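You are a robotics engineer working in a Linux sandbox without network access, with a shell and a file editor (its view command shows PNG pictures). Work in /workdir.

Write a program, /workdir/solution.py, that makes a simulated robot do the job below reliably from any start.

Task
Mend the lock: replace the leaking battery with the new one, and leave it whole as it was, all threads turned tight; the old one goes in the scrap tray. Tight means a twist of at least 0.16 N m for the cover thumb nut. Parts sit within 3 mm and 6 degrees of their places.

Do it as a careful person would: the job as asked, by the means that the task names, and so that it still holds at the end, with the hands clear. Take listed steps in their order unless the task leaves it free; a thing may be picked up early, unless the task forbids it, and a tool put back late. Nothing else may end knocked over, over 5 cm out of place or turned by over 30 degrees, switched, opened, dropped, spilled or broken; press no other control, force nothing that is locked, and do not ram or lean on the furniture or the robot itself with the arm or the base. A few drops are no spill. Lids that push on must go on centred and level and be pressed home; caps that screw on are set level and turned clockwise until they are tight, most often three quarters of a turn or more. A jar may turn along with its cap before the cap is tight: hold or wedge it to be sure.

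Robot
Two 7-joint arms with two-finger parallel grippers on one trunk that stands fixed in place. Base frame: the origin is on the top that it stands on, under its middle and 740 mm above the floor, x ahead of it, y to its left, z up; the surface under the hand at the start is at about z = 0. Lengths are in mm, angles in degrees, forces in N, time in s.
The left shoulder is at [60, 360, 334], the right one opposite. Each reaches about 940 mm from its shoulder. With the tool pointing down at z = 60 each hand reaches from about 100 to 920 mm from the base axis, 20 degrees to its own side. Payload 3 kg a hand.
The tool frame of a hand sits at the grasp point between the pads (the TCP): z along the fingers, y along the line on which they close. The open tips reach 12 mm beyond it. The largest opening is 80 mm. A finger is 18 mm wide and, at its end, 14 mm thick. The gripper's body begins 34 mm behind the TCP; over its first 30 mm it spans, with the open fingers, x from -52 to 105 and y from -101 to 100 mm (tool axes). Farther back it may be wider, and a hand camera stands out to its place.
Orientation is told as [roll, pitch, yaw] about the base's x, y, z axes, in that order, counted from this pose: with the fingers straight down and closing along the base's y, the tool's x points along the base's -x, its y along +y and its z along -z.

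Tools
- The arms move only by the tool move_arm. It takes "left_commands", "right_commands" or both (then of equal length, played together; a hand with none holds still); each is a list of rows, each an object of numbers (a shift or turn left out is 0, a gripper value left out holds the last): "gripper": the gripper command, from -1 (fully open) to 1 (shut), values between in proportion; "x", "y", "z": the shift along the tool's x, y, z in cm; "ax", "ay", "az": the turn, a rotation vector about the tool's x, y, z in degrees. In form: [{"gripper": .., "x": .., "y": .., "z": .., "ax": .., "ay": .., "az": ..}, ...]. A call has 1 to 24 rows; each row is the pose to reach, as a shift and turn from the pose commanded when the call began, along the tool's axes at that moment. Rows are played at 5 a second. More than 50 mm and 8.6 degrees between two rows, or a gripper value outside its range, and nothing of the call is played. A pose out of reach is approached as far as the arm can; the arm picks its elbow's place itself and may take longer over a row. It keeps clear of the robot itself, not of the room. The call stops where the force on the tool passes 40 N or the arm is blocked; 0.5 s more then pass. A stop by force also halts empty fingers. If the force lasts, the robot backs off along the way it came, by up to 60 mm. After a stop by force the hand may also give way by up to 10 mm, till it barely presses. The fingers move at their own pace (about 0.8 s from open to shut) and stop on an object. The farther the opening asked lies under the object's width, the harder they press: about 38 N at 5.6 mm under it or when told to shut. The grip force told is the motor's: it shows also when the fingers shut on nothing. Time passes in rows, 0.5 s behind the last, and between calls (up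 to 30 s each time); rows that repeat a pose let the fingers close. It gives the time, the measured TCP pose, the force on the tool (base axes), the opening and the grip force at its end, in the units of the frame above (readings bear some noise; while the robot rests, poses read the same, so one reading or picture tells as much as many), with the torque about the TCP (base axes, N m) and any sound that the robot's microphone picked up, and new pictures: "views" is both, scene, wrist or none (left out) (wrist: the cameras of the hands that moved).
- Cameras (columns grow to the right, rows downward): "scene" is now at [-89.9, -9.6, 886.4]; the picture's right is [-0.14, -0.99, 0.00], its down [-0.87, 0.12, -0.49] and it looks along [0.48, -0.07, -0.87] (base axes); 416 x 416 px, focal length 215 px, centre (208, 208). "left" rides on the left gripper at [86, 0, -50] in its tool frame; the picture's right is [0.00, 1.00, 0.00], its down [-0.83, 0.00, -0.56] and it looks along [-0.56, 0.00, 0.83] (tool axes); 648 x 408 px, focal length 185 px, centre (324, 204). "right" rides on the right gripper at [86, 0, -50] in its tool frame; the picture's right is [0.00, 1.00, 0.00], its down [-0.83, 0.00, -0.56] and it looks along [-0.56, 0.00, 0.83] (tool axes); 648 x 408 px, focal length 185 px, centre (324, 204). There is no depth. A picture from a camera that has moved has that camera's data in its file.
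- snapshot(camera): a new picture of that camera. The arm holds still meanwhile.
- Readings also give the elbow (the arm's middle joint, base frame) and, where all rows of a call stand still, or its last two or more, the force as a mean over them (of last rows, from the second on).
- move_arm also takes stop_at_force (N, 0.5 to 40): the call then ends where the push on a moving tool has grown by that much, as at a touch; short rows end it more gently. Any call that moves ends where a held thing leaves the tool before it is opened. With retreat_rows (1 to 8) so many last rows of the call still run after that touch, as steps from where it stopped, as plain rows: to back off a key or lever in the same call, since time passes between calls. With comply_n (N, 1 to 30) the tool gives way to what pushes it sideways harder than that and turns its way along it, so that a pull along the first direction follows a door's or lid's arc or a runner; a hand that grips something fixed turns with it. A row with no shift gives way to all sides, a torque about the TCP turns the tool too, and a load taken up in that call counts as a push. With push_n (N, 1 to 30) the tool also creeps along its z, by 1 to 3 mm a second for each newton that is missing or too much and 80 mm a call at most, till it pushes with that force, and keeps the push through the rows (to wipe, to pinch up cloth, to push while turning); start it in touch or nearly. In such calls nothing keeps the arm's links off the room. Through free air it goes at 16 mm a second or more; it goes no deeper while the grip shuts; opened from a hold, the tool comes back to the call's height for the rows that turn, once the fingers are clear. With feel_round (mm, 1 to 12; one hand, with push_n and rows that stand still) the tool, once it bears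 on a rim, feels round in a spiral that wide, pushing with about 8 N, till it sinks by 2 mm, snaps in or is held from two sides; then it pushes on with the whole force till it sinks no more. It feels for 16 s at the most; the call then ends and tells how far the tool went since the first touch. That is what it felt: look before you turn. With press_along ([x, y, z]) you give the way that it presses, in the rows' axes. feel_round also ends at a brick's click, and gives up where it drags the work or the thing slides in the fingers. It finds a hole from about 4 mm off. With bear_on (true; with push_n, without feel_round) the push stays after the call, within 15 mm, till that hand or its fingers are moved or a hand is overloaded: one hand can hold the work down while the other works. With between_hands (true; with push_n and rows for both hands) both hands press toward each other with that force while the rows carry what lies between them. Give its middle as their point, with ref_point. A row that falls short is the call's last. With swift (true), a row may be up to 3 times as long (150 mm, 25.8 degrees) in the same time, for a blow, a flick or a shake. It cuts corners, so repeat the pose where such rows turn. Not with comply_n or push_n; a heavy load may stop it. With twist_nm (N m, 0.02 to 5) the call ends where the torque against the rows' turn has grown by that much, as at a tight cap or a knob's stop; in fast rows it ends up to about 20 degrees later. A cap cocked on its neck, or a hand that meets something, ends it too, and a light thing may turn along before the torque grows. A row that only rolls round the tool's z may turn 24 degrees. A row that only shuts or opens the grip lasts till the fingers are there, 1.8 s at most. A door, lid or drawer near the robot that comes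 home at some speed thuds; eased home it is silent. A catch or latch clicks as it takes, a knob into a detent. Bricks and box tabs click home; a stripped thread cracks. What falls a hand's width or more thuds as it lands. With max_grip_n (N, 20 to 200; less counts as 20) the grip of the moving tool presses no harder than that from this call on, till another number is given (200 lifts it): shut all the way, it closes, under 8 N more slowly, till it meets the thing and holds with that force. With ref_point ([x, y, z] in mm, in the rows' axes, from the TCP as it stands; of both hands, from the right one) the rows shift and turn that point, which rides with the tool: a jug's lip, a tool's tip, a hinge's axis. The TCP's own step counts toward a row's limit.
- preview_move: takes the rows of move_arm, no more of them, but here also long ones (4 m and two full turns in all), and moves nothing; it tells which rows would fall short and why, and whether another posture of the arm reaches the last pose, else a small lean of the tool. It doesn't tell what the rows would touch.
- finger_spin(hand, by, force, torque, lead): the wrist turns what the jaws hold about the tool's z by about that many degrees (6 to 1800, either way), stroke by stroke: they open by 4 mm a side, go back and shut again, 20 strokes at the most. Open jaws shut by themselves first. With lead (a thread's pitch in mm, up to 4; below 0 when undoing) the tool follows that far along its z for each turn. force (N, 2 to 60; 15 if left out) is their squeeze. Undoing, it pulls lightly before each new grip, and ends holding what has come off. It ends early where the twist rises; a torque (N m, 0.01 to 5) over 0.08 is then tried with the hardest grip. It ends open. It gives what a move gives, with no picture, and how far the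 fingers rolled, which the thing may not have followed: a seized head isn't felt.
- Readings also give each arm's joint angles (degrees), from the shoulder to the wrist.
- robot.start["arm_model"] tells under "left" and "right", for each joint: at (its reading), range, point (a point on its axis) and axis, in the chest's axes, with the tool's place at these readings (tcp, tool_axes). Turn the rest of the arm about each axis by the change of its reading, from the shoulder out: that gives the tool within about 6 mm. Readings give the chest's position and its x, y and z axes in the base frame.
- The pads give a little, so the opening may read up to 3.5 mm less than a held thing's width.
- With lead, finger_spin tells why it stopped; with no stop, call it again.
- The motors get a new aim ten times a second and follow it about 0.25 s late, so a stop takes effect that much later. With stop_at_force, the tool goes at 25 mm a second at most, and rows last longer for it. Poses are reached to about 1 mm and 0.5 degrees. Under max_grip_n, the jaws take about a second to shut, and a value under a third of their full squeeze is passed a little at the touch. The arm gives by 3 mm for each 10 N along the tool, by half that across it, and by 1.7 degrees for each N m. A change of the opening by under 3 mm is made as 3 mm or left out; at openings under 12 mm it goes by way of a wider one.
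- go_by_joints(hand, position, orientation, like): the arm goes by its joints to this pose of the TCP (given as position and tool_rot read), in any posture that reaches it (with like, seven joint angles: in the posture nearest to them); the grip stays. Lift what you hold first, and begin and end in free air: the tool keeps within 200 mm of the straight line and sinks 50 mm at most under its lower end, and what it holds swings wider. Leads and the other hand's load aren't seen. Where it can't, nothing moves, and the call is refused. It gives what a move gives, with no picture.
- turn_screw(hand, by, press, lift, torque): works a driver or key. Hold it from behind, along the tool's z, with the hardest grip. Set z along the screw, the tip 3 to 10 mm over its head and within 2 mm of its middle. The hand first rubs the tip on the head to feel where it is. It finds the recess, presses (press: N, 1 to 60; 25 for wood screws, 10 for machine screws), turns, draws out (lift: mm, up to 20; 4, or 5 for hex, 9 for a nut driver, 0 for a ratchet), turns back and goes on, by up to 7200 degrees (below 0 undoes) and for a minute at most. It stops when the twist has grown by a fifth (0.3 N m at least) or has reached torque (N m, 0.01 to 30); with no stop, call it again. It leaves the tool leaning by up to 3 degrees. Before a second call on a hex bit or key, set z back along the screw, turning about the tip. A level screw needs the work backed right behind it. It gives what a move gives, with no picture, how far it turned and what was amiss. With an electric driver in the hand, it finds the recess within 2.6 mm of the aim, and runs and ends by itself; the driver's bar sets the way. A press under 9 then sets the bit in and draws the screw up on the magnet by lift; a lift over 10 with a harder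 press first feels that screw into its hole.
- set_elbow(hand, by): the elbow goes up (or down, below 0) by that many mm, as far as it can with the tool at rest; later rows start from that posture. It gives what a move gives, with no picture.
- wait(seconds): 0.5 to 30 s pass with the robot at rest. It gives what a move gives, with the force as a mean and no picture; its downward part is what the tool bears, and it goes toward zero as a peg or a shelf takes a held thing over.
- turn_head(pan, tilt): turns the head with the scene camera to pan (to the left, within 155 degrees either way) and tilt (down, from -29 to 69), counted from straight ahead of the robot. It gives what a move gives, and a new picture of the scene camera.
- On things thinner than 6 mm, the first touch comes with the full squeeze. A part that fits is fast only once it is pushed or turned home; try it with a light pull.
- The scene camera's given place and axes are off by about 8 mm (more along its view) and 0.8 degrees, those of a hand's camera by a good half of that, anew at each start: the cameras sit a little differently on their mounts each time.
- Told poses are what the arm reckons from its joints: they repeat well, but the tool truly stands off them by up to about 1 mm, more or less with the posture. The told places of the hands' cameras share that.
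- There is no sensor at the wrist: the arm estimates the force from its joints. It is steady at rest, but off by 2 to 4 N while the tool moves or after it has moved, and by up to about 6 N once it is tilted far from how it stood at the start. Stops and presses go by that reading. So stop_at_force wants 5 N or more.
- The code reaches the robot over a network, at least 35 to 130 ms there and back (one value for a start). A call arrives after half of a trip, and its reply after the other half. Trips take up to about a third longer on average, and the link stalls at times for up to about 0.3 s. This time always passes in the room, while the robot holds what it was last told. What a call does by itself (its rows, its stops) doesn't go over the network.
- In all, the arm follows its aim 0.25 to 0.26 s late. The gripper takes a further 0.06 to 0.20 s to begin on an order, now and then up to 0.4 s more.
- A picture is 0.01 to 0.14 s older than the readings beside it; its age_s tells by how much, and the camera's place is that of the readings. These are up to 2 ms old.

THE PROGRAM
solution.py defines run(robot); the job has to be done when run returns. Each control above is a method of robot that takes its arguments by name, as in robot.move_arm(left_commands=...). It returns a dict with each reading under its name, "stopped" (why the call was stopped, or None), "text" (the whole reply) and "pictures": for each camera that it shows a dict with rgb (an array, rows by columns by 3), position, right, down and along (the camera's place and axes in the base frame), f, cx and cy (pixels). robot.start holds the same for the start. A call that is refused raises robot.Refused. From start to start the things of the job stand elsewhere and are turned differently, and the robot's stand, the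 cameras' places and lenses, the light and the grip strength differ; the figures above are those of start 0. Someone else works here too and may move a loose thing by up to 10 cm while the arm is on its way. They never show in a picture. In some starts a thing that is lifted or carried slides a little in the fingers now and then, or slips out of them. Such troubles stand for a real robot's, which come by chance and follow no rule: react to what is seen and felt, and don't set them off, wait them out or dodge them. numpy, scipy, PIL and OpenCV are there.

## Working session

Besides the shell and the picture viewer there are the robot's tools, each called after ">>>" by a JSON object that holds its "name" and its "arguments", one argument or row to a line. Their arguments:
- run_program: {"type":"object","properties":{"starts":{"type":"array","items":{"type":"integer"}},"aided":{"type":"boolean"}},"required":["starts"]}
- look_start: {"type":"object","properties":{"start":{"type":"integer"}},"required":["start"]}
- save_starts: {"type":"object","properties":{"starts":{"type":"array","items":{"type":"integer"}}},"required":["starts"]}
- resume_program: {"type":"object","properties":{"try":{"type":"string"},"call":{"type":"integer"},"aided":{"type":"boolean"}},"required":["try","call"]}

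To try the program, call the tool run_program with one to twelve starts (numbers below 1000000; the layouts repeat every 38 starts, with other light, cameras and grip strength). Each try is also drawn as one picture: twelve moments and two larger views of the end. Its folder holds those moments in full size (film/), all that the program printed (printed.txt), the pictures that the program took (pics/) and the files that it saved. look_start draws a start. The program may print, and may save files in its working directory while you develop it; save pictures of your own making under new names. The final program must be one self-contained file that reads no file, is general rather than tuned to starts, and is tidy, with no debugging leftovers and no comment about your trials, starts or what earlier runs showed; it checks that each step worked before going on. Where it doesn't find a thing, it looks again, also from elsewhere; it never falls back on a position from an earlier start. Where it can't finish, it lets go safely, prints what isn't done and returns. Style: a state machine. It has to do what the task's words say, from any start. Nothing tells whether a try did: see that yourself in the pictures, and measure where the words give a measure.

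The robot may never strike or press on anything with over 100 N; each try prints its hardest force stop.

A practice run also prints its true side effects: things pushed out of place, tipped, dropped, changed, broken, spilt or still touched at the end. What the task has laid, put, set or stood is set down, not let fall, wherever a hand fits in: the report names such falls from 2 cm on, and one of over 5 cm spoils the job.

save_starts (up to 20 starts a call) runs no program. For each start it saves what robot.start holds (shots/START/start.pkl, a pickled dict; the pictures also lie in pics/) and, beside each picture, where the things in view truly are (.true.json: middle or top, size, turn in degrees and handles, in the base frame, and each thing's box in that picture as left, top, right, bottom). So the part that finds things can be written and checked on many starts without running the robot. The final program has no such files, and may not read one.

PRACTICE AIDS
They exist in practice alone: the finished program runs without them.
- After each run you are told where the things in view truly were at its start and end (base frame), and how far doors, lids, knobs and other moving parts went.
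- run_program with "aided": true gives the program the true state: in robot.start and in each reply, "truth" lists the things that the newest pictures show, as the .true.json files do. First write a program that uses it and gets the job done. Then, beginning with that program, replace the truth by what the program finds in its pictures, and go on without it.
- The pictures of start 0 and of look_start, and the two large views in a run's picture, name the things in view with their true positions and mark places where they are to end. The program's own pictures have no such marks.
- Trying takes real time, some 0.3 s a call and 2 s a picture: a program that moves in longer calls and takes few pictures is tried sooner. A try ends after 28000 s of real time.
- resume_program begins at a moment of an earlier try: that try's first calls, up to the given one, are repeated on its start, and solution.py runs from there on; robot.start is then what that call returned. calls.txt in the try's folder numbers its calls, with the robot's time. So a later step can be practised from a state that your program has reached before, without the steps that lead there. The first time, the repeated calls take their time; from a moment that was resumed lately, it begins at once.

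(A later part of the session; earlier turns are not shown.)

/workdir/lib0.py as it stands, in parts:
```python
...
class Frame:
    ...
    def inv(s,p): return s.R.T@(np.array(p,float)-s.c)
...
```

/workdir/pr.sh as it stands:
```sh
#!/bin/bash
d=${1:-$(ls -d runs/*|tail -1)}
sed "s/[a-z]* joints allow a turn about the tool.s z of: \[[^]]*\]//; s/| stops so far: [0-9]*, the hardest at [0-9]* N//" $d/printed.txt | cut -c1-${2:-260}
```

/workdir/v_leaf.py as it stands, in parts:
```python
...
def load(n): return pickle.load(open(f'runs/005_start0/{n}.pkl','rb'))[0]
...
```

>>> {"name": "run_program", "arguments": {
  "starts": [0,3,4,6],
  "aided": true
}}

```text
start 0: the program ran to its end; ended at 40 s after 66 calls; force stops 0; side effects: none; picture: runs/011_start0/film.png
truly, at the start (base frame, mm): door lock middle [356.0, -110.0, 48.0], turned -103.0 degrees; new battery middle [264.0, -368.0, 17.0], turned -15.0 degrees; lock cover middle [356.0, -110.0, 55.0], turned -103.0 degrees; door lever middle [401.0, -147.0, 95.0], turned -103.0 degrees; lock scrap top [338.0, 192.0, 4.0], turned -77.0 degrees; leaflet middle [605.0, -238.0, 133.0], turned -97.0 degrees; parts board middle [265.0, -415.0, 4.0], turned -110.0 degrees; scrap tray middle [338.0, 192.0, 15.0], turned -77.0 degrees
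truly, at the end (base frame, mm): door lock middle [356.0, -110.0, 48.0], turned -103.0 degrees; new battery middle [264.0, -368.0, 17.0], turned -15.0 degrees; lock cover middle [356.0, -110.0, 55.0], turned -103.0 degrees; cover thumb nut middle [382.0, 3.0, 80.0], turned -103.0 degrees; cover thumb nut middle [331.0, -223.0, 80.0], turned -103.0 degrees; thumb turn middle [341.0, -178.0, 85.0], turned -103.0 degrees; door lever middle [401.0, -147.0, 94.0], turned -103.0 degrees; lock scrap top [338.0, 192.0, 4.0], turned -77.0 degrees; leaflet middle [605.0, -238.0, 133.0], turned -97.0 degrees; parts board middle [265.0, -415.0, 4.0], turned -110.0 degrees; scrap tray middle [338.0, 192.0, 15.0], turned -77.0 degrees
8 ] [ 27.93 -85.41 190.3 ] [39.1, 21.9, 20.6, 121.7, -12.1, 38.5, 55.0]
0.3 0 [ 25.91   0.23 139.8 ] [ 26.89 -85.34 190.6 ] [39.0, 21.8, 20.6, 121.9, -12.0, 38.4, 54.9]
0 0 [ 26.01   0.26 139.9 ] [ 26.98 -85.32 190.6 ] [39.0, 21.8, 20.6, 121.8, -12.0, 38.4, 54.9]
0 0.5 [ 26.01   0.26 139.8 ] [ 26.98 -85.32 190.6 ] [39.0, 21.8, 20.6, 121.8, -12.0, 38.4, 54.9]
0 1 [ 26.11   0.69 139.9 ] [ 26.71 -84.56 190.7 ] [39.0, 21.9, 20.6, 121.8, -12.0, 38.4, 54.8]
0 1.5 [ 25.9    1.16 139.7 ] [ 26.61 -84.58 190.5 ] [39.0, 21.9, 20.6, 121.7, -12.0, 38.5, 54.8]
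0 1 [ 25.9    1.16 139.7 ] [ 26.59 -84.48 190.6 ] [39.0, 21.9, 20.6, 121.7, -12.0, 38.5, 54.8]
0 0.5 [2.586e+01 2.000e-02 1.398e+02] [ 26.76 -85.68 190.4 ] [39.1, 21.8, 20.6, 121.9, -12.0, 38.4, 54.9]
0 0 [2.584e+01 1.100e-01 1.399e+02] [ 26.74 -85.58 190.4 ] [39.0, 21.8, 20.6, 121.8, -12.0, 38.4, 54.9]
grip t 33.4 [350.0, -135.2, 99.7] [0.1, 0.2, -12.9] F [-0.1, 0.2, -0.4] M [0.0, -0.05, 0.17] op 22.7 38.2 J [40, 27, 19, 122, -15, 34, 57] left joints allow a turn about the tool's z of: [290.0, -110.0]
    T door lever [401.0, -147.0, 95.0] [23.0, 126.0, 42.0] yaw -103.0 tilt 0 [74.0, 116.0]
up t 34.9 [349.3, -134.6, 140.0] [0.1, 0.3, -12.9] F [-0.3, 0.7, -1.5] M [-0.25, 0.08, 0.11] op 22.7 37.9 J [39, 22, 21, 122, -12, 38, 55] left joints allow a turn about the tool's z of: [290.0, -70.0] | heard: pop
    T door lever [400.0, -146.0, 135.0] [23.0, 126.0, 42.0] yaw -103.0 tilt 0 [114.0, 156.0]
dn t 36.4 [350.2, -135.2, 105.0] [0.0, 0.2, -12.9] F [0.1, 0.9, -2.1] M [-0.06, -0.04, 0.28] op 22.7 38.0 J [40, 26, 19, 122, -14, 35, 56] left joints allow a turn about the tool's z of: [290.0, -110.0]
dn t 38.1 [350.5, -135.6, 101.1] [0.0, 0.3, -12.9] F [0.7, 0.8, -0.8] M [-0.25, 0.03, 0.36] op 22.7 38.0 J [40, 26, 19, 122, -14, 34, 56] left joints allow a turn about the tool's z of: [290.0, -110.0] | stopped in row 4 (left hand): the force on the tool changed by as much as was asked; the commanded pose now lies on the row's line, as far along as the tool got
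    T door lever [401.0, -147.0, 96.0] [23.0, 126.0, 42.0] yaw -103.0 tilt 0 [75.0, 117.0]
rel t 39.2 [350.4, -135.5, 101.0] [0.0, 0.3, -12.9] F [0.6, 1.0, -0.7] M [-0.27, 0.0, 0.36] op 35.6 0.1 J [40, 26, 19, 122, -14, 34, 56] left joints allow a turn about the tool's z of: [290.0, -110.0]
    T door lock [356.0, -110.0, 48.0] [300.0, 110.0, 96.0] yaw -103.0 tilt 0 [0.0, 96.0]
    T door lever [401.0, -147.0, 94.0] [23.0, 126.0, 42.0] yaw -103.0 tilt 2 [71.0, 118.0]

start 3: the program ran to its end; ended at 25 s after 24 calls; force stops 0; side effects: none; picture: runs/011_start3/film.png
truly, at the start (base frame, mm): door lock middle [271.0, -90.0, 48.0], turned -140.0 degrees; new battery middle [322.0, -431.0, 17.0], turned 97.0 degrees; lock cover middle [271.0, -90.0, 55.0], turned -140.0 degrees; door lever middle [285.0, -146.0, 95.0], turned -140.0 degrees; lock scrap top [340.0, 191.0, 4.0], turned -67.0 degrees; leaflet middle [580.0, -114.0, 133.0], turned -91.0 degrees; parts board middle [340.0, -363.0, 4.0], turned -86.0 degrees; scrap tray middle [340.0, 191.0, 15.0], turned -67.0 degrees
truly, at the end (base frame, mm): door lock middle [271.0, -90.0, 48.0], turned -140.0 degrees; new battery middle [322.0, -431.0, 17.0], turned 97.0 degrees; lock cover middle [271.0, -90.0, 55.0], turned -140.0 degrees; cover thumb nut middle [360.0, -15.0, 80.0], turned -140.0 degrees; cover thumb nut middle [183.0, -164.0, 80.0], turned -140.0 degrees; thumb turn middle [218.0, -134.0, 85.0], turned -140.0 degrees; door lever middle [285.0, -146.0, 94.0], turned -140.0 degrees; lock scrap top [340.0, 191.0, 4.0], turned -67.0 degrees; parts board middle [340.0, -363.0, 4.0], turned -86.0 degrees; leaflet middle [580.0, -114.0, 133.0], turned -91.0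 degrees; scrap tray middle [340.0, 191.0, 15.0], turned -67.0 degrees
nts allow a turn about the tool's z of: [220.0, -100.0]
 t 7.2 [251.2, -66.3, 170.4] [0.0, 20.0, -50.1] F [0.2, -1.0, -0.1] M [0.19, -0.1, 0.03] op 80.0 0.2 J [35, 12, 29, 128, -1, 60, 16] left joints allow a turn about the tool's z of: [260.0, -100.0]
 t 9.4 [271.3, -89.6, 190.3] [0.1, 0.1, 10.0] F [-0.3, 0.3, -1.0] M [0.0, -0.12, -0.04] op 80.0 0.1 J [39, 4, 26, 137, -3, 39, 77] left joints allow a turn about the tool's z of: [320.0, -40.0]
 t 13.1 [270.9, -90.3, 189.9] [-0.2, 0.2, -110.1] F [0.4, 0.4, -0.9] M [-0.02, -0.08, -0.05] op 80.0 0.1 J [33, 5, 32, 137, -4, 39, -42] left joints allow a turn about the tool's z of: [200.0, -160.0]
 t 15.3 [250.8, -106.9, 140.0] [-0.2, -0.1, -49.7] F [0.0, -1.5, -0.7] M [0.21, -0.13, -0.06] op 80.0 0.1 J [42, 12, 25, 137, -10, 32, 25] left joints allow a turn about the tool's z of: [270.0, -100.0]
grip t 18.4 [251.3, -105.7, 99.9] [-0.2, 0.0, -49.8] F [2.8, 0.2, 0.6] M [0.15, -0.06, -0.03] op 22.7 27.9 J [43, 18, 23, 136, -15, 27, 28] left joints allow a turn about the tool's z of: [270.0, -100.0]
    T door lever [285.0, -146.0, 95.0] [23.0, 126.0, 42.0] yaw -140.0 tilt 0 [74.0, 116.0]
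up t 19.8 [250.2, -106.2, 139.9] [-0.2, 0.0, -49.8] F [0.5, 0.0, -1.0] M [-0.02, 0.04, -0.04] op 22.7 28.0 J [41, 12, 26, 137, -10, 32, 25] left joints allow a turn about the tool's z of: [270.0, -100.0] | heard: pop
    T door lever [284.0, -146.0, 135.0] [23.0, 126.0, 42.0] yaw -140.0 tilt 0 [114.0, 156.0]
dn t 21.2 [251.3, -106.1, 105.2] [-0.2, 0.0, -49.8] F [-0.6, -0.5, -1.8] M [0.07, -0.13, -0.11] op 22.7 28.0 J [43, 18, 23, 136, -14, 28, 28] left joints allow a turn about the tool's z of: [270.0, -100.0]
dn t 22.5 [251.0, -106.3, 101.3] [-0.2, 0.0, -49.8] F [0.7, -0.4, 1.0] M [0.25, -0.07, -0.01] op 22.7 27.8 J [43, 18, 23, 136, -15, 28, 28] left joints allow a turn about the tool's z of: [270.0, -100.0] | stopped in row 4 (left hand): the force on the tool changed by as much as was asked; the commanded pose now lies on the row's line, as far along as the tool got
    T door lever [285.0, -146.0, 96.0] [23.0, 126.0, 42.0] yaw -140.0 tilt 0 [75.0, 117.0]
rel t 23.5 [251.0, -106.2, 101.1] [-0.2, 0.0, -49.8] F [0.8, -0.9, 0.1] M [0.2, -0.09, 0.0] op 35.8 0.0 J [43, 18, 23, 136, -15, 28, 28] left joints allow a turn about the tool's z of: [270.0, -100.0]
    T door lock [271.0, -90.0, 48.0] [300.0, 110.0, 96.0] yaw -140.0 tilt 0 [0.0, 96.0]
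    T door lever [285.0, -146.0, 94.0] [23.0, 126.0, 42.0] yaw -140.0 tilt 2 [71.0, 118.0]

start 4: the program ran to its end; ended at 25 s after 24 calls; force stops 0; side effects: none; picture: runs/011_start4/film.png
truly, at the start (base frame, mm): door lock middle [296.0, -113.0, 48.0], turned -92.0 degrees; new battery middle [267.0, -433.0, 17.0], turned 4.0 degrees; lock cover middle [296.0, -113.0, 55.0], turned -92.0 degrees; door lever middle [347.0, -141.0, 95.0], turned -92.0 degrees; lock scrap top [307.0, 170.0, 4.0], turned -98.0 degrees; leaflet middle [572.0, -121.0, 133.0], turned -93.0 degrees; parts board middle [281.0, -387.0, 4.0], turned -79.0 degrees; scrap tray middle [307.0, 170.0, 15.0], turned -98.0 degrees
truly, at the end (base frame, mm): door lock middle [296.0, -113.0, 48.0], turned -92.0 degrees; new battery middle [267.0, -433.0, 17.0], turned 4.0 degrees; lock cover middle [296.0, -113.0, 55.0], turned -92.0 degrees; cover thumb nut middle [300.0, 3.0, 80.0], turned -92.0 degrees; cover thumb nut middle [292.0, -229.0, 80.0], turned -92.0 degrees; thumb turn middle [294.0, -183.0, 85.0], turned -92.0 degrees; door lever middle [347.0, -141.0, 94.0], turned -92.0 degrees; lock scrap top [307.0, 170.0, 4.0], turned -98.0 degrees; leaflet middle [572.0, -121.0, 133.0], turned -93.0 degrees; parts board middle [281.0, -387.0, 4.0], turned -79.0 degrees; scrap tray middle [307.0, 170.0, 15.0], turned -98.0 degrees
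 J [38, 8, 25, 131, -5, 42, 66] left joints allow a turn about the tool's z of: [310.0, -50.0]
 t 6.5 [265.5, -111.9, 170.2] [-0.2, 19.9, -2.1] F [1.2, 0.1, 1.2] M [-0.02, 0.09, 0.19] op 80.0 0.2 J [34, 15, 28, 127, 13, 51, 51] left joints allow a turn about the tool's z of: [310.0, -70.0]
 t 9.2 [296.2, -113.0, 191.1] [-0.2, 0.2, 58.0] F [-0.5, 0.0, 0.0] M [0.04, 0.11, -0.14] op 80.0 0.0 J [81, 9, -17, 131, 4, 40, 119] left joints allow a turn about the tool's z of: [330.0, 0.0]
 t 12.8 [296.1, -112.9, 189.7] [-0.2, 0.1, -62.1] F [1.2, 1.4, 0.9] M [-0.27, 0.2, -0.05] op 80.0 0.1 J [68, 8, -4, 131, 1, 41, 0] left joints allow a turn about the tool's z of: [210.0, -120.0]
 t 15.1 [295.1, -138.4, 139.5] [0.2, 0.0, -1.7] F [-0.8, 0.9, 0.7] M [-0.24, -0.22, 0.03] op 80.0 0.1 J [77, 18, -12, 127, 6, 36, 59] left joints allow a turn about the tool's z of: [310.0, -90.0]
grip t 18.4 [295.1, -139.2, 100.4] [0.2, 0.0, -1.8] F [1.0, -0.2, 0.9] M [-0.21, 0.18, -0.02] op 22.6 38.0 J [76, 23, -11, 127, 8, 31, 58] left joints allow a turn about the tool's z of: [310.0, -90.0]
    T door lever [347.0, -141.0, 95.0] [23.0, 126.0, 42.0] yaw -92.0 tilt 0 [74.0, 116.0]
up t 19.8 [295.2, -139.0, 140.0] [0.2, 0.1, -1.8] F [0.5, 0.2, -0.7] M [-0.16, 0.34, -0.13] op 22.6 37.8 J [77, 18, -12, 127, 6, 36, 59] left joints allow a turn about the tool's z of: [310.0, -90.0] | heard: pop
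    T door lever [347.0, -141.0, 134.0] [23.0, 126.0, 42.0] yaw -92.0 tilt 0 [113.0, 155.0]
dn t 21.3 [294.8, -138.6, 105.0] [0.2, 0.1, -1.8] F [-0.7, 0.6, -0.7] M [-0.44, 0.12, -0.1] op 22.6 37.9 J [76, 22, -10, 127, 7, 32, 58] left joints allow a turn about the tool's z of: [310.0, -90.0]
dn t 22.9 [295.7, -139.2, 101.5] [0.2, 0.1, -1.8] F [0.3, 1.2, 1.1] M [-0.28, 0.3, 0.09] op 22.6 38.2 J [75, 23, -10, 127, 8, 32, 58] left joints allow a turn about the tool's z of: [310.0, -90.0] | stopped in row 4 (left hand): the force on the tool changed by as much as was asked; the commanded pose now lies on the row's line, as far along as the tool got
    T door lever [347.0, -141.0, 96.0] [23.0, 126.0, 42.0] yaw -92.0 tilt 0 [75.0, 117.0]
rel t 24.0 [295.7, -139.2, 101.4] [0.2, 0.1, -1.8] F [0.5, 1.3, 0.9] M [-0.27, 0.24, 0.09] op 35.7 0.0 J [76, 23, -10, 127, 8, 32, 58] left joints allow a turn about the tool's z of: [310.0, -90.0]
    T door lock [296.0, -113.0, 48.0] [300.0, 110.0, 96.0] yaw -92.0 tilt 0 [0.0, 96.0]
    T door lever [347.0, -141.0, 94.0] [23.0, 126.0, 42.0] yaw -92.0 tilt 2 [71.0, 118.0]

start 6: the program ran to its end; ended at 28 s after 24 calls; force stops 1, the hardest at 55 N; side effects: none; picture: runs/011_start6/film.png
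truly, at the start (base frame, mm): door lock middle [289.0, -100.0, 48.0], turned -39.0 degrees; new battery middle [314.0, -455.0, 13.0], turned 155.0 degrees; lock cover middle [289.0, -100.0, 55.0], turned -39.0 degrees; cover thumb nut middle [379.0, -173.0, 80.0], turned -39.0 degrees; thumb turn middle [343.0, -144.0, 85.0], turned -39.0 degrees; door lever middle [341.0, -76.0, 95.0], turned -39.0 degrees; lock scrap top [310.0, 178.0, 4.0], turned -117.0 degrees; leaflet middle [582.0, -110.0, 133.0], turned -87.0 degrees; parts board middle [341.0, -372.0, 4.0], turned -115.0 degrees; scrap tray middle [310.0, 178.0, 15.0], turned -117.0 degrees
truly, at the end (base frame, mm): door lock middle [293.0, -105.0, 48.0], turned -39.0 degrees; new battery middle [314.0, -455.0, 13.0], turned 155.0 degrees; lock cover middle [293.0, -105.0, 55.0], turned -39.0 degrees; cover thumb nut middle [203.0, -32.0, 80.0], turned -39.0 degrees; cover thumb nut middle [384.0, -177.0, 80.0], turned -39.0 degrees; thumb turn middle [348.0, -148.0, 85.0], turned -39.0 degrees; door lever middle [346.0, -81.0, 95.0], turned -39.0 degrees; lock scrap top [310.0, 178.0, 4.0], turned -117.0 degrees; leaflet middle [582.0, -110.0, 133.0], turned -87.0 degrees; parts board middle [341.0, -372.0, 4.0], turned -115.0 degrees; scrap tray middle [310.0, 178.0, 15.0], turned -117.0 degrees
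h, approached as far as the arm can: row 7 (row 7: the arm would meet the robot's body; short by 4.0 mm and 7.0 degrees) | left joints allow a turn about the tool's z of: [360.0, 0.0]
 t 15.2 [283.9, -105.4, 185.0] [-5.1, -0.7, -23.6] F [1.7, -0.3, 0.2] M [0.16, 0.35, -0.22] op 80.0 0.1 J [141, 29, -77, 133, 46, 46, 8] left joints allow a turn about the tool's z of: [240.0, -110.0]
 t 17.5 [298.3, -129.7, 136.5] [-2.8, 3.9, 36.6] F [0.4, -0.8, 1.5] M [0.19, -0.14, -0.05] op 80.0 0.1 J [132, 44, -70, 126, 62, 52, 59] left joints allow a turn about the tool's z of: [300.0, -30.0]
grip t 21.0 [296.6, -133.9, 98.0] [-3.0, 4.1, 36.5] F [-3.7, 0.0, 2.6] M [0.08, 0.19, -0.14] op 0.0 22.8 J [128, 47, -64, 125, 67, 49, 57] left joints allow a turn about the tool's z of: [350.0, -20.0] | heard: pop
    T door lever [346.0, -80.0, 93.0] [23.0, 126.0, 42.0] yaw -39.0 tilt 2 [69.0, 116.0]
up t 22.6 [298.3, -130.1, 136.5] [-3.0, 4.1, 36.5] F [0.5, -0.7, -0.2] M [0.24, 0.07, -0.1] op 0.0 23.2 J [132, 44, -70, 126, 62, 51, 59] left joints allow a turn about the tool's z of: [300.0, -30.0] | heard: snap
    T door lever [346.0, -81.0, 95.0] [23.0, 126.0, 42.0] yaw -39.0 tilt 0 [74.0, 116.0]
dn t 24.0 [298.5, -131.0, 128.8] [-2.7, 3.7, 36.6] F [0.0, 1.0, 3.3] M [0.16, 0.17, -0.01] op 0.2 0.5 J [131, 44, -68, 126, 62, 50, 60] left joints allow a turn about the tool's z of: [300.0, -30.0] | stops so far: 1, the hardest at 55 N | stopped in row 4 (left hand): the force on the tool passed its limit at 55 N (the readings are from after the stop); the commanded pose is now the measured one
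dn t 25.3 [299.0, -131.2, 128.8] [-2.6, 3.4, 38.2] F [-0.2, -0.7, 2.9] M [0.21, 0.02, 0.11] op 0.0 0.1 J [131, 44, -68, 126, 62, 50, 61] left joints allow a turn about the tool's z of: [300.0, -30.0] | stops so far: 1, the hardest at 55 N | stopped in row 4 (left hand): the force on the tool changed by as much as was asked; the commanded pose now lies on the row's line, as far along as the tool got
    T door lever [346.0, -81.0, 95.0] [23.0, 126.0, 42.0] yaw -39.0 tilt 0 [74.0, 116.0]
rel t 26.7 [299.0, -131.1, 128.7] [-2.6, 3.4, 38.2] F [0.4, -0.9, 0.3] M [0.1, 0.02, 0.08] op 36.0 0.0 J [131, 44, -68, 126, 62, 50, 61] left joints allow a turn about the tool's z of: [300.0, -30.0] | stops so far: 1, the hardest at 55 N
    T door lock [293.0, -105.0, 48.0] [300.0, 110.0, 96.0] yaw -39.0 tilt 0 [0.0, 96.0]
    T door lever [346.0, -81.0, 95.0] [23.0, 126.0, 42.0] yaw -39.0 tilt 0 [74.0, 116.0]
```

```bash
cd /workdir; ls -d --full-time runs/* | tail -4; ./pr.sh $(ls -d runs/*start0|tail -1) 420
```

```text
drwxr-xr-x 4 agent agent 4096 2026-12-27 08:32:11.325288140 +0000 runs/011_start0
drwxr-xr-x 4 agent agent 4096 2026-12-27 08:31:38.313289623 +0000 runs/011_start3
drwxr-xr-x 4 agent agent 4096 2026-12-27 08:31:37.061289679 +0000 runs/011_start4
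drwxr-xr-x 4 agent agent 4096 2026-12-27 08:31:39.389289575 +0000 runs/011_start6
170 0 right hand would fall short: row 1, 2 (row 1: the arm would meet the robot's body; short by 115.0 mm and 0.0 degrees; no clear posture reaches the last pose from here; it does with the tool turned by [0.0, 30.0, 0.0] degrees about the base axes) ['stopped', 'text', 'right hand would fall short', 'truth', 'pictures']
170 90 right hand would fall short: row 1, 2 (row 1: the arm would meet the robot's body; short by 114.0 mm and 37.0 degrees; no clear posture reaches the last pose from here; it does with the tool turned by [0.0, 30.0, 0.0] degrees about the base axes) ['stopped', 'text', 'right hand would fall short', 'truth', 'pictures']
200 0 right hand would fall short: row 1, 2 (row 1: the arm would meet the robot's body; short by 90.0 mm and 0.0 degrees; no clear posture reaches the last pose from here; it does with the tool turned by [-11.0, 11.0, 0.0] degrees about the base axes) ['stopped', 'text', 'right hand would fall short', 'truth', 'pictures']
200 90 right hand would fall short: row 1, 2 (row 1: the arm would meet the robot's body; short by 90.0 mm and 32.0 degrees; no clear posture reaches the last pose from here; it does with the tool turned by [-11.0, 11.0, 0.0] degrees about the base axes) ['stopped', 'text', 'right hand would fall short', 'truth', 'pictures']
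230 0 right hand would fall short: row 1, 2 (row 1: the arm would meet the robot's body; short by 63.0 mm and 0.0 degrees; another posture of the arm reaches the last pose) ['stopped', 'text', 'right hand would fall short', 'truth', 'pictures']
230 90 right hand would fall short: row 1, 2 (row 1: the arm would meet the robot's body; short by 63.0 mm and 23.0 degrees; another posture of the arm reaches the last pose) ['stopped', 'text', 'right hand would fall short', 'truth', 'pictures']
260 0 right hand would fall short: row 1 (row 1: the arm would meet the robot's body; short by 11.0 mm and 0.0 degrees; another posture of the arm reaches the last pose) ['stopped', 'text', 'right hand would fall short', 'truth', 'pictures']
260 90 right hand would fall short: row 1 (row 1: the arm would meet the robot's body; short by 10.0 mm and 4.0 degrees; another posture of the arm reaches the last pose) ['stopped', 'text', 'right hand would fall short', 'truth', 'pictures']
290 0 every row is in reach ['stopped', 'text', 'every row is in reach', 'truth', 'pictures']
290 90 every row is in reach ['stopped', 'text', 'every row is in reach', 'truth', 'pictures']
 t 6.0 [355.5, -110.3, 200.3] [0.3, 0.0, -12.8] F [0.4, -1.2, -0.5] M [-0.08, 0.22, -0.05] op 80.1 0.1 J [32, 13, 26, 125, -8, 44, 51] 
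 t 7.3 [325.7, -103.1, 170.7] [0.0, 20.2, -13.2] F [-0.4, 1.0, 0.2] M [-0.04, -0.06, 0.17] op 80.1 0.0 J [28, 20, 29, 118, 5, 58, 41] 
 t 9.8 [355.5, -110.0, 190.1] [0.1, 0.2, 47.1] F [1.0, 0.3, -0.2] M [-0.11, 0.28, 0.16] op 80.1 0.1 J [40, 13, 18, 125, -6, 43, 109] 
 t 13.6 [355.9, -110.1, 190.3] [-0.1, 0.2, -73.3] F [-0.7, -0.1, -0.1] M [-0.23, -0.1, 0.2] op 80.1 0.2 J [26, 15, 32, 125, -11, 43, -8] 
 t 15.9 [350.6, -135.3, 139.6] [0.1, 0.2, -12.7] F [0.2, -0.8, 0.6] M [0.13, 0.05, 0.28] op 80.1 0.1 J [39, 22, 21, 122, -12, 38, 55] 
0.3 0 [ 25.91   0.23 139.9 ] [ 26.86 -85.65 190.6 ] [39.0, 21.8, 20.7, 121.8, -12.0, 38.4, 54.9]
0.6 0 [ 26.01   0.26 139.9 ] [ 26.86 -85.65 190.6 ] [39.0, 21.8, 20.7, 121.8, -12.0, 38.4, 54.9]
0.9 0 [ 27.05   0.19 139.8 ] [ 27.93 -85.41 190.3 ] [39.1, 21.9, 20.6, 121.6, -12.1, 38.5, 55.0]
1.2 0 [ 26.95   0.17 139.8 ] [ 27.93 -85.41 190.3 ] [39.1, 21.9, 20.6, 121.7, -12.1, 38.5, 55.0]
1.5 0 [ 26.95   0.17 139.8 ] [ 27.93 -85.41 190.3 ] [39.1, 21.9, 20.6, 121.7, -12.1, 38.5, 55.0]
1.2 0 [ 26.95   0.17 139.8 ] [ 27.93 -85.41 190.4 ] [39.1, 21.9, 20.6, 121.7, -12.1, 38.5, 55.0]
0.9 0 [ 26.95   0.17 139.8 ] [ 27.93 -85.41 190.3 ] [39.1, 21.9, 20.6, 121.7, -12.1, 38.5, 55.0]
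0.6 0 [ 26.95   0.17 139.8 ] [ 27.93 -85.41 190.3 ] [39.1, 21.9, 20.6, 121.7, -12.1, 38.5, 55.0]
0.3 0 [ 25.91   0.23 139.8 ] [ 26.89 -85.34 190.6 ] [39.0, 21.8, 20.6, 121.9, -12.0, 38.4, 54.9]
0 0 [ 26.01   0.26 139.9 ] [ 26.98 -85.32 190.6 ] [39.0, 21.8, 20.6, 121.8, -12.0, 38.4, 54.9]
0 0.5 [ 26.01   0.26 139.8 ] [ 26.98 -85.32 190.6 ] [39.0, 21.8, 20.6, 121.8, -12.0, 38.4, 54.9]
0 1 [ 26.11   0.69 139.9 ] [ 26.71 -84.56 190.7 ] [39.0, 21.9, 20.6, 121.8, -12.0, 38.4, 54.8]
0 1.5 [ 25.9    1.16 139.7 ] [ 26.61 -84.58 190.5 ] [39.0, 21.9, 20.6, 121.7, -12.0, 38.5, 54.8]
0 1 [ 25.9    1.16 139.7 ] [ 26.59 -84.48 190.6 ] [39.0, 21.9, 20.6, 121.7, -12.0, 38.5, 54.8]
0 0.5 [2.586e+01 2.000e-02 1.398e+02] [ 26.76 -85.68 190.4 ] [39.1, 21.8, 20.6, 121.9, -12.0, 38.4, 54.9]
0 0 [2.584e+01 1.100e-01 1.399e+02] [ 26.74 -85.58 190.4 ] [39.0, 21.8, 20.6, 121.8, -12.0, 38.4, 54.9]
grip t 33.4 [350.0, -135.2, 99.7] [0.1, 0.2, -12.9] F [-0.1, 0.2, -0.4] M [0.0, -0.05, 0.17] op 22.7 38.2 J [40, 27, 19, 122, -15, 34, 57] 
    T door lever [401.0, -147.0, 95.0] [23.0, 126.0, 42.0] yaw -103.0 tilt 0 [74.0, 116.0]
up t 34.9 [349.3, -134.6, 140.0] [0.1, 0.3, -12.9] F [-0.3, 0.7, -1.5] M [-0.25, 0.08, 0.11] op 22.7 37.9 J [39, 22, 21, 122, -12, 38, 55]  | heard: pop
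    T door lever [400.0, -146.0, 135.0] [23.0, 126.0, 42.0] yaw -103.0 tilt 0 [114.0, 156.0]
dn t 36.4 [350.2, -135.2, 105.0] [0.0, 0.2, -12.9] F [0.1, 0.9, -2.1] M [-0.06, -0.04, 0.28] op 22.7 38.0 J [40, 26, 19, 122, -14, 35, 56] 
dn t 38.1 [350.5, -135.6, 101.1] [0.0, 0.3, -12.9] F [0.7, 0.8, -0.8] M [-0.25, 0.03, 0.36] op 22.7 38.0 J [40, 26, 19, 122, -14, 34, 56]  | stopped in row 4 (left hand): the force on the tool changed by as much as was asked; the commanded pose now lies on the row's line, as far along as the tool got
    T door lever [401.0, -147.0, 96.0] [23.0, 126.0, 42.0] yaw -103.0 tilt 0 [75.0, 117.0]
rel t 39.2 [350.4, -135.5, 101.0] [0.0, 0.3, -12.9] F [0.6, 1.0, -0.7] M [-0.27, 0.0, 0.36] op 35.6 0.1 J [40, 26, 19, 122, -14, 34, 56] 
    T door lock [356.0, -110.0, 48.0] [300.0, 110.0, 96.0] yaw -103.0 tilt 0 [0.0, 96.0]
    T door lever [401.0, -147.0, 94.0] [23.0, 126.0, 42.0] yaw -103.0 tilt 2 [71.0, 118.0]
```

```bash
cd /workdir; cat lib0.py > t.py; cat >> t.py <<'E'
L=Frame([356,-110],-103)
def ld(k): return pickle.load(open(f'runs/011_start0/s{k:02d}.pkl','rb'))
def ortho(p,p0):
    a,b=np.meshgrid(np.arange(-130,10,.5),np.arange(-33,33,.5))
    P=np.stack([a,b,0*a+73],-1)@L.R.T+L.c-p0['position']
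    z=P@p0['along']; x=P@p0['right']/z*185+323.5; y=P@p0['down']/z*185+203.5
    return cv2.remap(cv2.cvtColor(p['rgb'],cv2.COLOR_RGB2GRAY).astype('f'),x.astype('f'),y.astype('f'),cv2.INTER_CUBIC)
p0=ld(0)[0]; o0=ortho(p0,p0)
cm=[(0,0),(0.3,0),(0.6,0),(0.9,0),(1.2,0),(1.5,0),(1.2,0),(0.9,0),(0.6,0),(0.3,0),(0,0),(0,0.5),(0,1),(0,1.5),(0,1),(0,.5),(0,0)]
r0=ld(0)[1]
for k in range(17):
    p,r,_=ld(k); M=np.eye(2,3,dtype='f')
    cv2.findTransformECC(o0,ortho(p,p0),M,cv2.MOTION_TRANSLATION,(3,50,1e-6),None,3)
    print(cm[k],'img',np.round(-M[:,2]*.5,2),'tcp',np.round(L.inv(r['left_position'])-L.inv(r0['left_position']),2),'cam',np.round(L.inv(p['position'])-L.inv(p0['position']),2),np.round((p['along']-p0['along'])*57.3,2))
E
python3 t.py
```

```text
(0, 0) img [ 0. -0.] tcp [0. 0. 0.] cam [0. 0. 0.] [0. 0. 0.]
(0.3, 0) img [-0.14  0.55] tcp [ 0.04 -0.19  0.3 ] cam [-0.34 -0.28  0.3 ] [ 0.01 -0.16  0.03]
(0.6, 0) img [-0.11  0.54] tcp [ 0.14 -0.17  0.3 ] cam [-0.34 -0.28  0.3 ] [ 0.01 -0.16  0.03]
(0.9, 0) img [0.89 0.63] tcp [ 1.18 -0.24  0.2 ] cam [ 0.73 -0.04  0.  ] [ 0.01 -0.14  0.03]
(1.2, 0) img [0.87 0.59] tcp [ 1.09 -0.26  0.2 ] cam [ 0.73 -0.04  0.  ] [ 0.01 -0.14  0.03]
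(1.5, 0) img [0.88 0.59] tcp [ 1.09 -0.26  0.2 ] cam [ 0.73 -0.04  0.  ] [ 0.01 -0.14  0.03]
(1.2, 0) img [0.88 0.61] tcp [ 1.09 -0.26  0.2 ] cam [ 0.73 -0.04  0.1 ] [ 0.01 -0.14  0.03]
(0.9, 0) img [0.88 0.59] tcp [ 1.09 -0.26  0.2 ] cam [ 0.73 -0.04  0.  ] [ 0.01 -0.14  0.03]
(0.6, 0) img [0.88 0.59] tcp [ 1.09 -0.26  0.2 ] cam [ 0.73 -0.04  0.  ] [ 0.01 -0.14  0.03]
(0.3, 0) img [-0.07  0.39] tcp [ 0.04 -0.19  0.2 ] cam [-0.31  0.03  0.3 ] [ 0.01 -0.15  0.03]
(0, 0) img [-0.05  0.48] tcp [ 0.14 -0.17  0.3 ] cam [-0.22  0.05  0.3 ] [ 0.01 -0.15  0.03]
(0, 0.5) img [-0.05  0.44] tcp [ 0.14 -0.17  0.2 ] cam [-0.22  0.05  0.3 ] [ 0.01 -0.15  0.03]
(0, 1) img [0.01 1.27] tcp [0.25 0.26 0.3 ] cam [-0.49  0.81  0.4 ] [ 0.02 -0.15  0.03]
(0, 1.5) img [-0.1   1.27] tcp [0.04 0.73 0.1 ] cam [-0.59  0.79  0.2 ] [ 0.01 -0.14  0.03]
(0, 1) img [-0.14  1.33] tcp [0.04 0.73 0.1 ] cam [-0.61  0.88  0.3 ] [ 0.01 -0.14  0.03]
(0, 0.5) img [0.06 0.31] tcp [-0.01 -0.41  0.2 ] cam [-0.44 -0.31  0.1 ] [ 0.02 -0.15  0.03]
(0, 0) img [0.02 0.38] tcp [-0.03 -0.31  0.3 ] cam [-0.46 -0.21  0.1 ] [ 0.02 -0.15  0.03]
```

```bash
mkdir -p /workdir/src; cd /workdir; cat > src/a_motion.py <<'E'
import itertools

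import cv2
import numpy as np
from scipy.spatial.transform import Rotation

DOWN = np.diag([-1.0, 1.0, -1.0])


def turn(roll=0.0, pitch=0.0, yaw=0.0):
    return Rotation.from_euler("xyz", [roll, pitch, yaw], degrees=True).as_matrix()


def frame(position=(0, 0, 0), rotation=np.eye(3)):
    matrix = np.eye(4)
    matrix[:3, :3], matrix[:3, 3] = rotation, position
    return matrix


def flat(x=0.0, y=0.0, z=0.0, yaw=0.0):
    return frame((x, y, z), turn(yaw=yaw))


def apply(matrix, points):
    return np.asarray(points, float) @ matrix[:3, :3].T + matrix[:3, 3]


def inverse(matrix):
    return frame(-matrix[:3, :3].T @ matrix[:3, 3], matrix[:3, :3].T)


def heading(matrix):
    return float(np.degrees(np.arctan2(matrix[1, 0], matrix[0, 0])))


def wrap(angle, period=360.0):
    return (angle + period / 2) % period - period / 2


def tool_frame(pose):
    return frame(pose[:3], turn(*pose[3:]) @ DOWN)


def tool_pose(matrix):
    angles = Rotation.from_matrix(matrix[:3, :3] @ DOWN).as_euler("xyz", degrees=True)
    return np.r_[matrix[:3, 3], angles]


def raised(pose, z):
    return np.r_[pose[:2], z, pose[3:]]


def eased(length, top_speed, gain):
    for count in itertools.count(1):
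        ramp = gain * (np.arange(count) + 0.6)
        steps = np.minimum(top_speed, np.minimum(ramp, ramp[::-1]))
        if steps.sum() >= length:
            return np.cumsum(steps) / steps.sum()


class Arm:
    WRIST = (-195.0, 105.0)

    def __init__(self, robot, side, reply):
        self.robot, self.side = robot, side
        self.sign = 1.0 if side == "left" else -1.0
        self.shoulder = np.array([60.0, 360.0 * self.sign])
        self.read(reply)
        self.aim = self.pose.copy()

    def read(self, reply):
        self.reply = reply
        self.joints = np.array(reply[self.side + "_joint angles"], float)
        self.opening = reply[self.side + "_opening"]
        self.squeeze = reply[self.side + "_grasp_force"]
        self.force = np.array(reply.get(self.side + "_mean force", reply[self.side + "_contact_force"]), float)
        self.pose = np.r_[reply[self.side + "_position"], reply[self.side + "_tool_rot"]]
        self.pose = self.wound(self.pose, self.joints[6])

    def wrist(self, pose):
        x, y = pose[:2] - self.shoulder
        return self.sign * (pose[5] - np.degrees(np.arctan2(y, x)))

    def wound(self, pose, wrist=-45.0):
        pose = np.array(pose, float)
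        pose[5] += self.sign * 360.0 * np.round((wrist - self.wrist(pose)) / 360.0)
        return pose

    def rows(self, poses):
        here, rows = inverse(tool_frame(self.aim)), []
        for pose in poses:
            step = here @ tool_frame(pose)
            spin = Rotation.from_matrix(step[:3, :3]).as_rotvec(degrees=True)
            angle, expected = np.linalg.norm(spin), self.aim[5] - pose[5]
            if abs(expected) > 150 and spin[2] * expected < 0:
                spin *= (angle - 360.0) / angle
            rows.append(dict(zip(("x", "y", "z", "ax", "ay", "az"), map(float, np.r_[step[:3, 3] / 10, spin]))))
        return rows

    def play(self, poses, openings=None, **options):
        rows = self.rows(poses)
        for row, opening in zip(rows, openings or []):
            if opening is not None:
                row["gripper"] = float(np.clip(1 - opening / 40, -1, 1))
        start = self.aim
        self.read(self.robot.move_arm(**{self.side + "_commands": rows}, **options))
        text = self.reply["text"]
        self.short = "out of reach" in text
        self.aim = np.array(poses[-1], float)
        if "on the row's line" in text and np.linalg.norm(self.aim[:3] - start[:3]) > 0.5:
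            way = self.aim - start
            self.aim = start + way * np.dot(self.pose[:3] - start[:3], way[:3]) / np.dot(way[:3], way[:3])
        elif self.short or self.reply["stopped"] or "push_n" in options:
            self.aim = self.pose.copy()
        return not (self.short or self.reply["stopped"])

    def move(self, goal, speed=42.0, opening=None, **options):
        start, way = self.aim, np.asarray(goal, float) - self.aim
        length = max(np.linalg.norm(way[:3]), speed / 8.0 * np.linalg.norm(way[3:]) * 1.02, 0.01)
        legs = int(np.ceil(len(eased(length, speed, 14.0)) / 21))
        for leg in range(legs):
            poses = [start + way * (leg + part) / legs for part in eased(length / legs, speed, 14.0)]
            if not self.play(poses, [opening], **options):
                return False
        return True

    def grip(self, opening, **options):
        return self.play([self.aim], [opening], **options)

    def preview(self, poses):
        reply = self.robot.preview_move(**{self.side + "_commands": self.rows(poses)})
        return reply["text"]
E
cat > src/x_dev.py <<'E'
import pickle
def note(r):
    import re
    return ' | '.join(l for l in r['text'].split('\n') if not l.startswith(('left_','right_','chest','head','t:','stops so far')) and 'joints allow' not in l)[:230]
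def show(a,tag):
    print(tag,a.side[0],'t',a.reply['t'],np.round(a.pose,1).tolist(),'err',np.round(a.pose-a.aim,1)[:3].tolist(),'F',np.round(a.force,1).tolist(),'op',a.opening,a.squeeze,'J',np.round(a.joints).astype(int).tolist(),note(a.reply))
def snap(a,name,cam=None):
    cam=cam or a.side
    r=a.robot.snapshot(camera=cam)
    p=r['pictures'][cam]
    pickle.dump((p,{k:v for k,v in a.reply.items() if k not in('pictures','arm_model')},r.get('truth')),open(name+'.pkl','wb'))
    return r
def tr(r,name):
    t=[t for t in r['truth'] if name in t['name']]
    return t[0] if t else None
E
cat > src/e9.py <<'E'
def run(robot):
    A=Arm(robot,'left',robot.start); B=Arm(robot,'right',robot.start)
    T0={t['name']:t for t in robot.start['truth']}
    def lockof(t): return flat(t['centre'][0],t['centre'][1],0,t['yaw'])
    L=lockof(T0['door lock'])
    def at(F,l,w,z,a=0,pitch=0): return A.wound(np.r_[apply(F,[l,w,z]),0,pitch,heading(F)+90+a])
    def go(a,p,tag='',**kw):
        ok=a.move(p,**kw)
        if not ok or 'heard' in a.reply['text']: show(a,'!'+tag)
        return ok
    go(B,[440,-520,300,0,0,0])
    go(A,[480,330,280,0,0,0]); snap(A,'scene0','scene')
    k=0
    for l,w,z,a,p in ((0,0,200,-60,0),(0,0,200,-120,0),(0,30,180,-180,20),(0,0,170,-180,0)):
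        go(A,at(L,l,w,z,a,p),'cal'); r=snap(A,'k%d'%k); k+=1
    L=lockof(tr(r,'door lock'))
    for l in (116,-116):
        go(A,at(L,l,0,170,-150),'hover'); 
        base=at(L,l,0,87,0); base[5]+=-45-A.wrist(base)
        for sg in (1,-1):
            print('nut',l,np.round(base[:2]),sg,A.preview([raised(base,170),base]+[base+[0,0,0,0,0,sg*15*i] for i in range(1,11)])[:150])
    def carry(name,zt,op,src,dst,zdst,tag,seat=False):
        go(A,raised(A.aim,160)); go(A,raised(src,160),'to',opening=op); r=snap(A,tag+'0'); t=tr(r,name)
        if t is None: print('not seen',name); return False
        off=-52 if 'lever' in name else 0
        F=flat(t['centre'][0],t['centre'][1],0,t['yaw']); g=np.r_[apply(F,[0,off,t['foot_top_z'][0]+zt]),src[3:]]
        d=np.linalg.norm(g[:2]-src[:2])
        if d>4 or t['tilt']>5:
            print('MOVED',name,t,src)
            if t['tilt']>5: return False
            g[5]+=wrap(t['yaw']+90-g[5],180); go(A,raised(g,160))
        else: g[:2]=src[:2]
        go(A,g,'down'); A.grip(0); r=snap(A,tag+'1')
        def rel(r):
            t=tr(r,name); p=r['pictures']['left']
            return (np.round(apply(inverse(tool_frame(A.pose)),t['centre'])).tolist(),t['tilt']) if t else None
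        r0=rel(r); o0=A.opening
        go(A,raised(g,160),'lift'); r1=rel(snap(A,tag+'2'))
        go(A,raised(dst,160),'carry'); go(A,raised(dst,zdst+zt+(30 if seat else 8)),'lower'); r2=rel(snap(A,tag+'3'))
        print(tag,name,'op',o0,A.opening,A.squeeze,r0,r1,r2, 'SLID' if r2 is None or r0 is None or np.abs(np.subtract(r0[0],r2[0])).max()>1 or r2[1]>1 else '')
        if A.opening<3:
            go(A,raised(A.aim,200),opening=80); r=snap(A,tag+'lost'); print('LOST',tr(r,name),tr(snap(A,tag+'lostscene','scene'),name)); return False
        if seat:
            A.move(raised(dst,zdst+zt-4),speed=4,stop_at_force=8); show(A,'seat1')
            A.play([A.aim]*8,push_n=15); show(A,'seat2')
            A.play([A.aim]*8,push_n=28); show(A,'seat3')
        else: A.move(raised(dst,zt-6),speed=4,stop_at_force=7)
        A.grip(op); go(A,raised(A.aim,160),'up')
        if seat: print(tr(snap(A,tag+'4'),name))
        return True
    lev=at(L,26,0,0,-180); tu=at(L,70,0,0,-180)
    P=[np.array([560,420,0,0,0,-180.]),np.array([470,340,0,0,0,-180.]),np.array([560,370,0,0,0,-180.]),np.array([430,290,0,0,0,-180.])]
    ok1=carry('lever',26,36,lev,P[0],0,'a'); ok2=carry('turn',15,30,tu,P[1],0,'b')
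    if ok2: ok2=carry('turn',15,30,P[1],P[3],0,'c')
    if ok1: ok1=carry('lever',26,36,P[0],P[2],0,'d')
    if ok2: ok2=carry('turn',15,30,P[3],tu,74,'e',True)
    if ok1: ok1=carry('lever',26,36,P[2],lev,74,'f',True)
    go(A,[480,330,280,0,0,0])
    c=T0['new battery']['centre']
    go(B,[c[0]+130,c[1],200,0,20,0],'batt'); snap(B,'bat0'); go(B,[c[0]+50,c[1],100,0,30,0],'batt'); snap(B,'bat1')
    go(B,[440,-520,300,0,0,0]); r=snap(B,'scene1','scene')
    for t in r['truth']:
        if t['name'] in T0 and 'centre' in t and 'nut' not in t['name'] and np.linalg.norm(np.subtract(t['centre'],T0[t['name']]['centre']))>3: print('CHANGED',t['name'],T0[t['name']]['centre'],t['centre'],t['yaw'])
E
cat src/a_motion.py src/x_dev.py src/e9.py > solution.py
```

```text
(no output)
```

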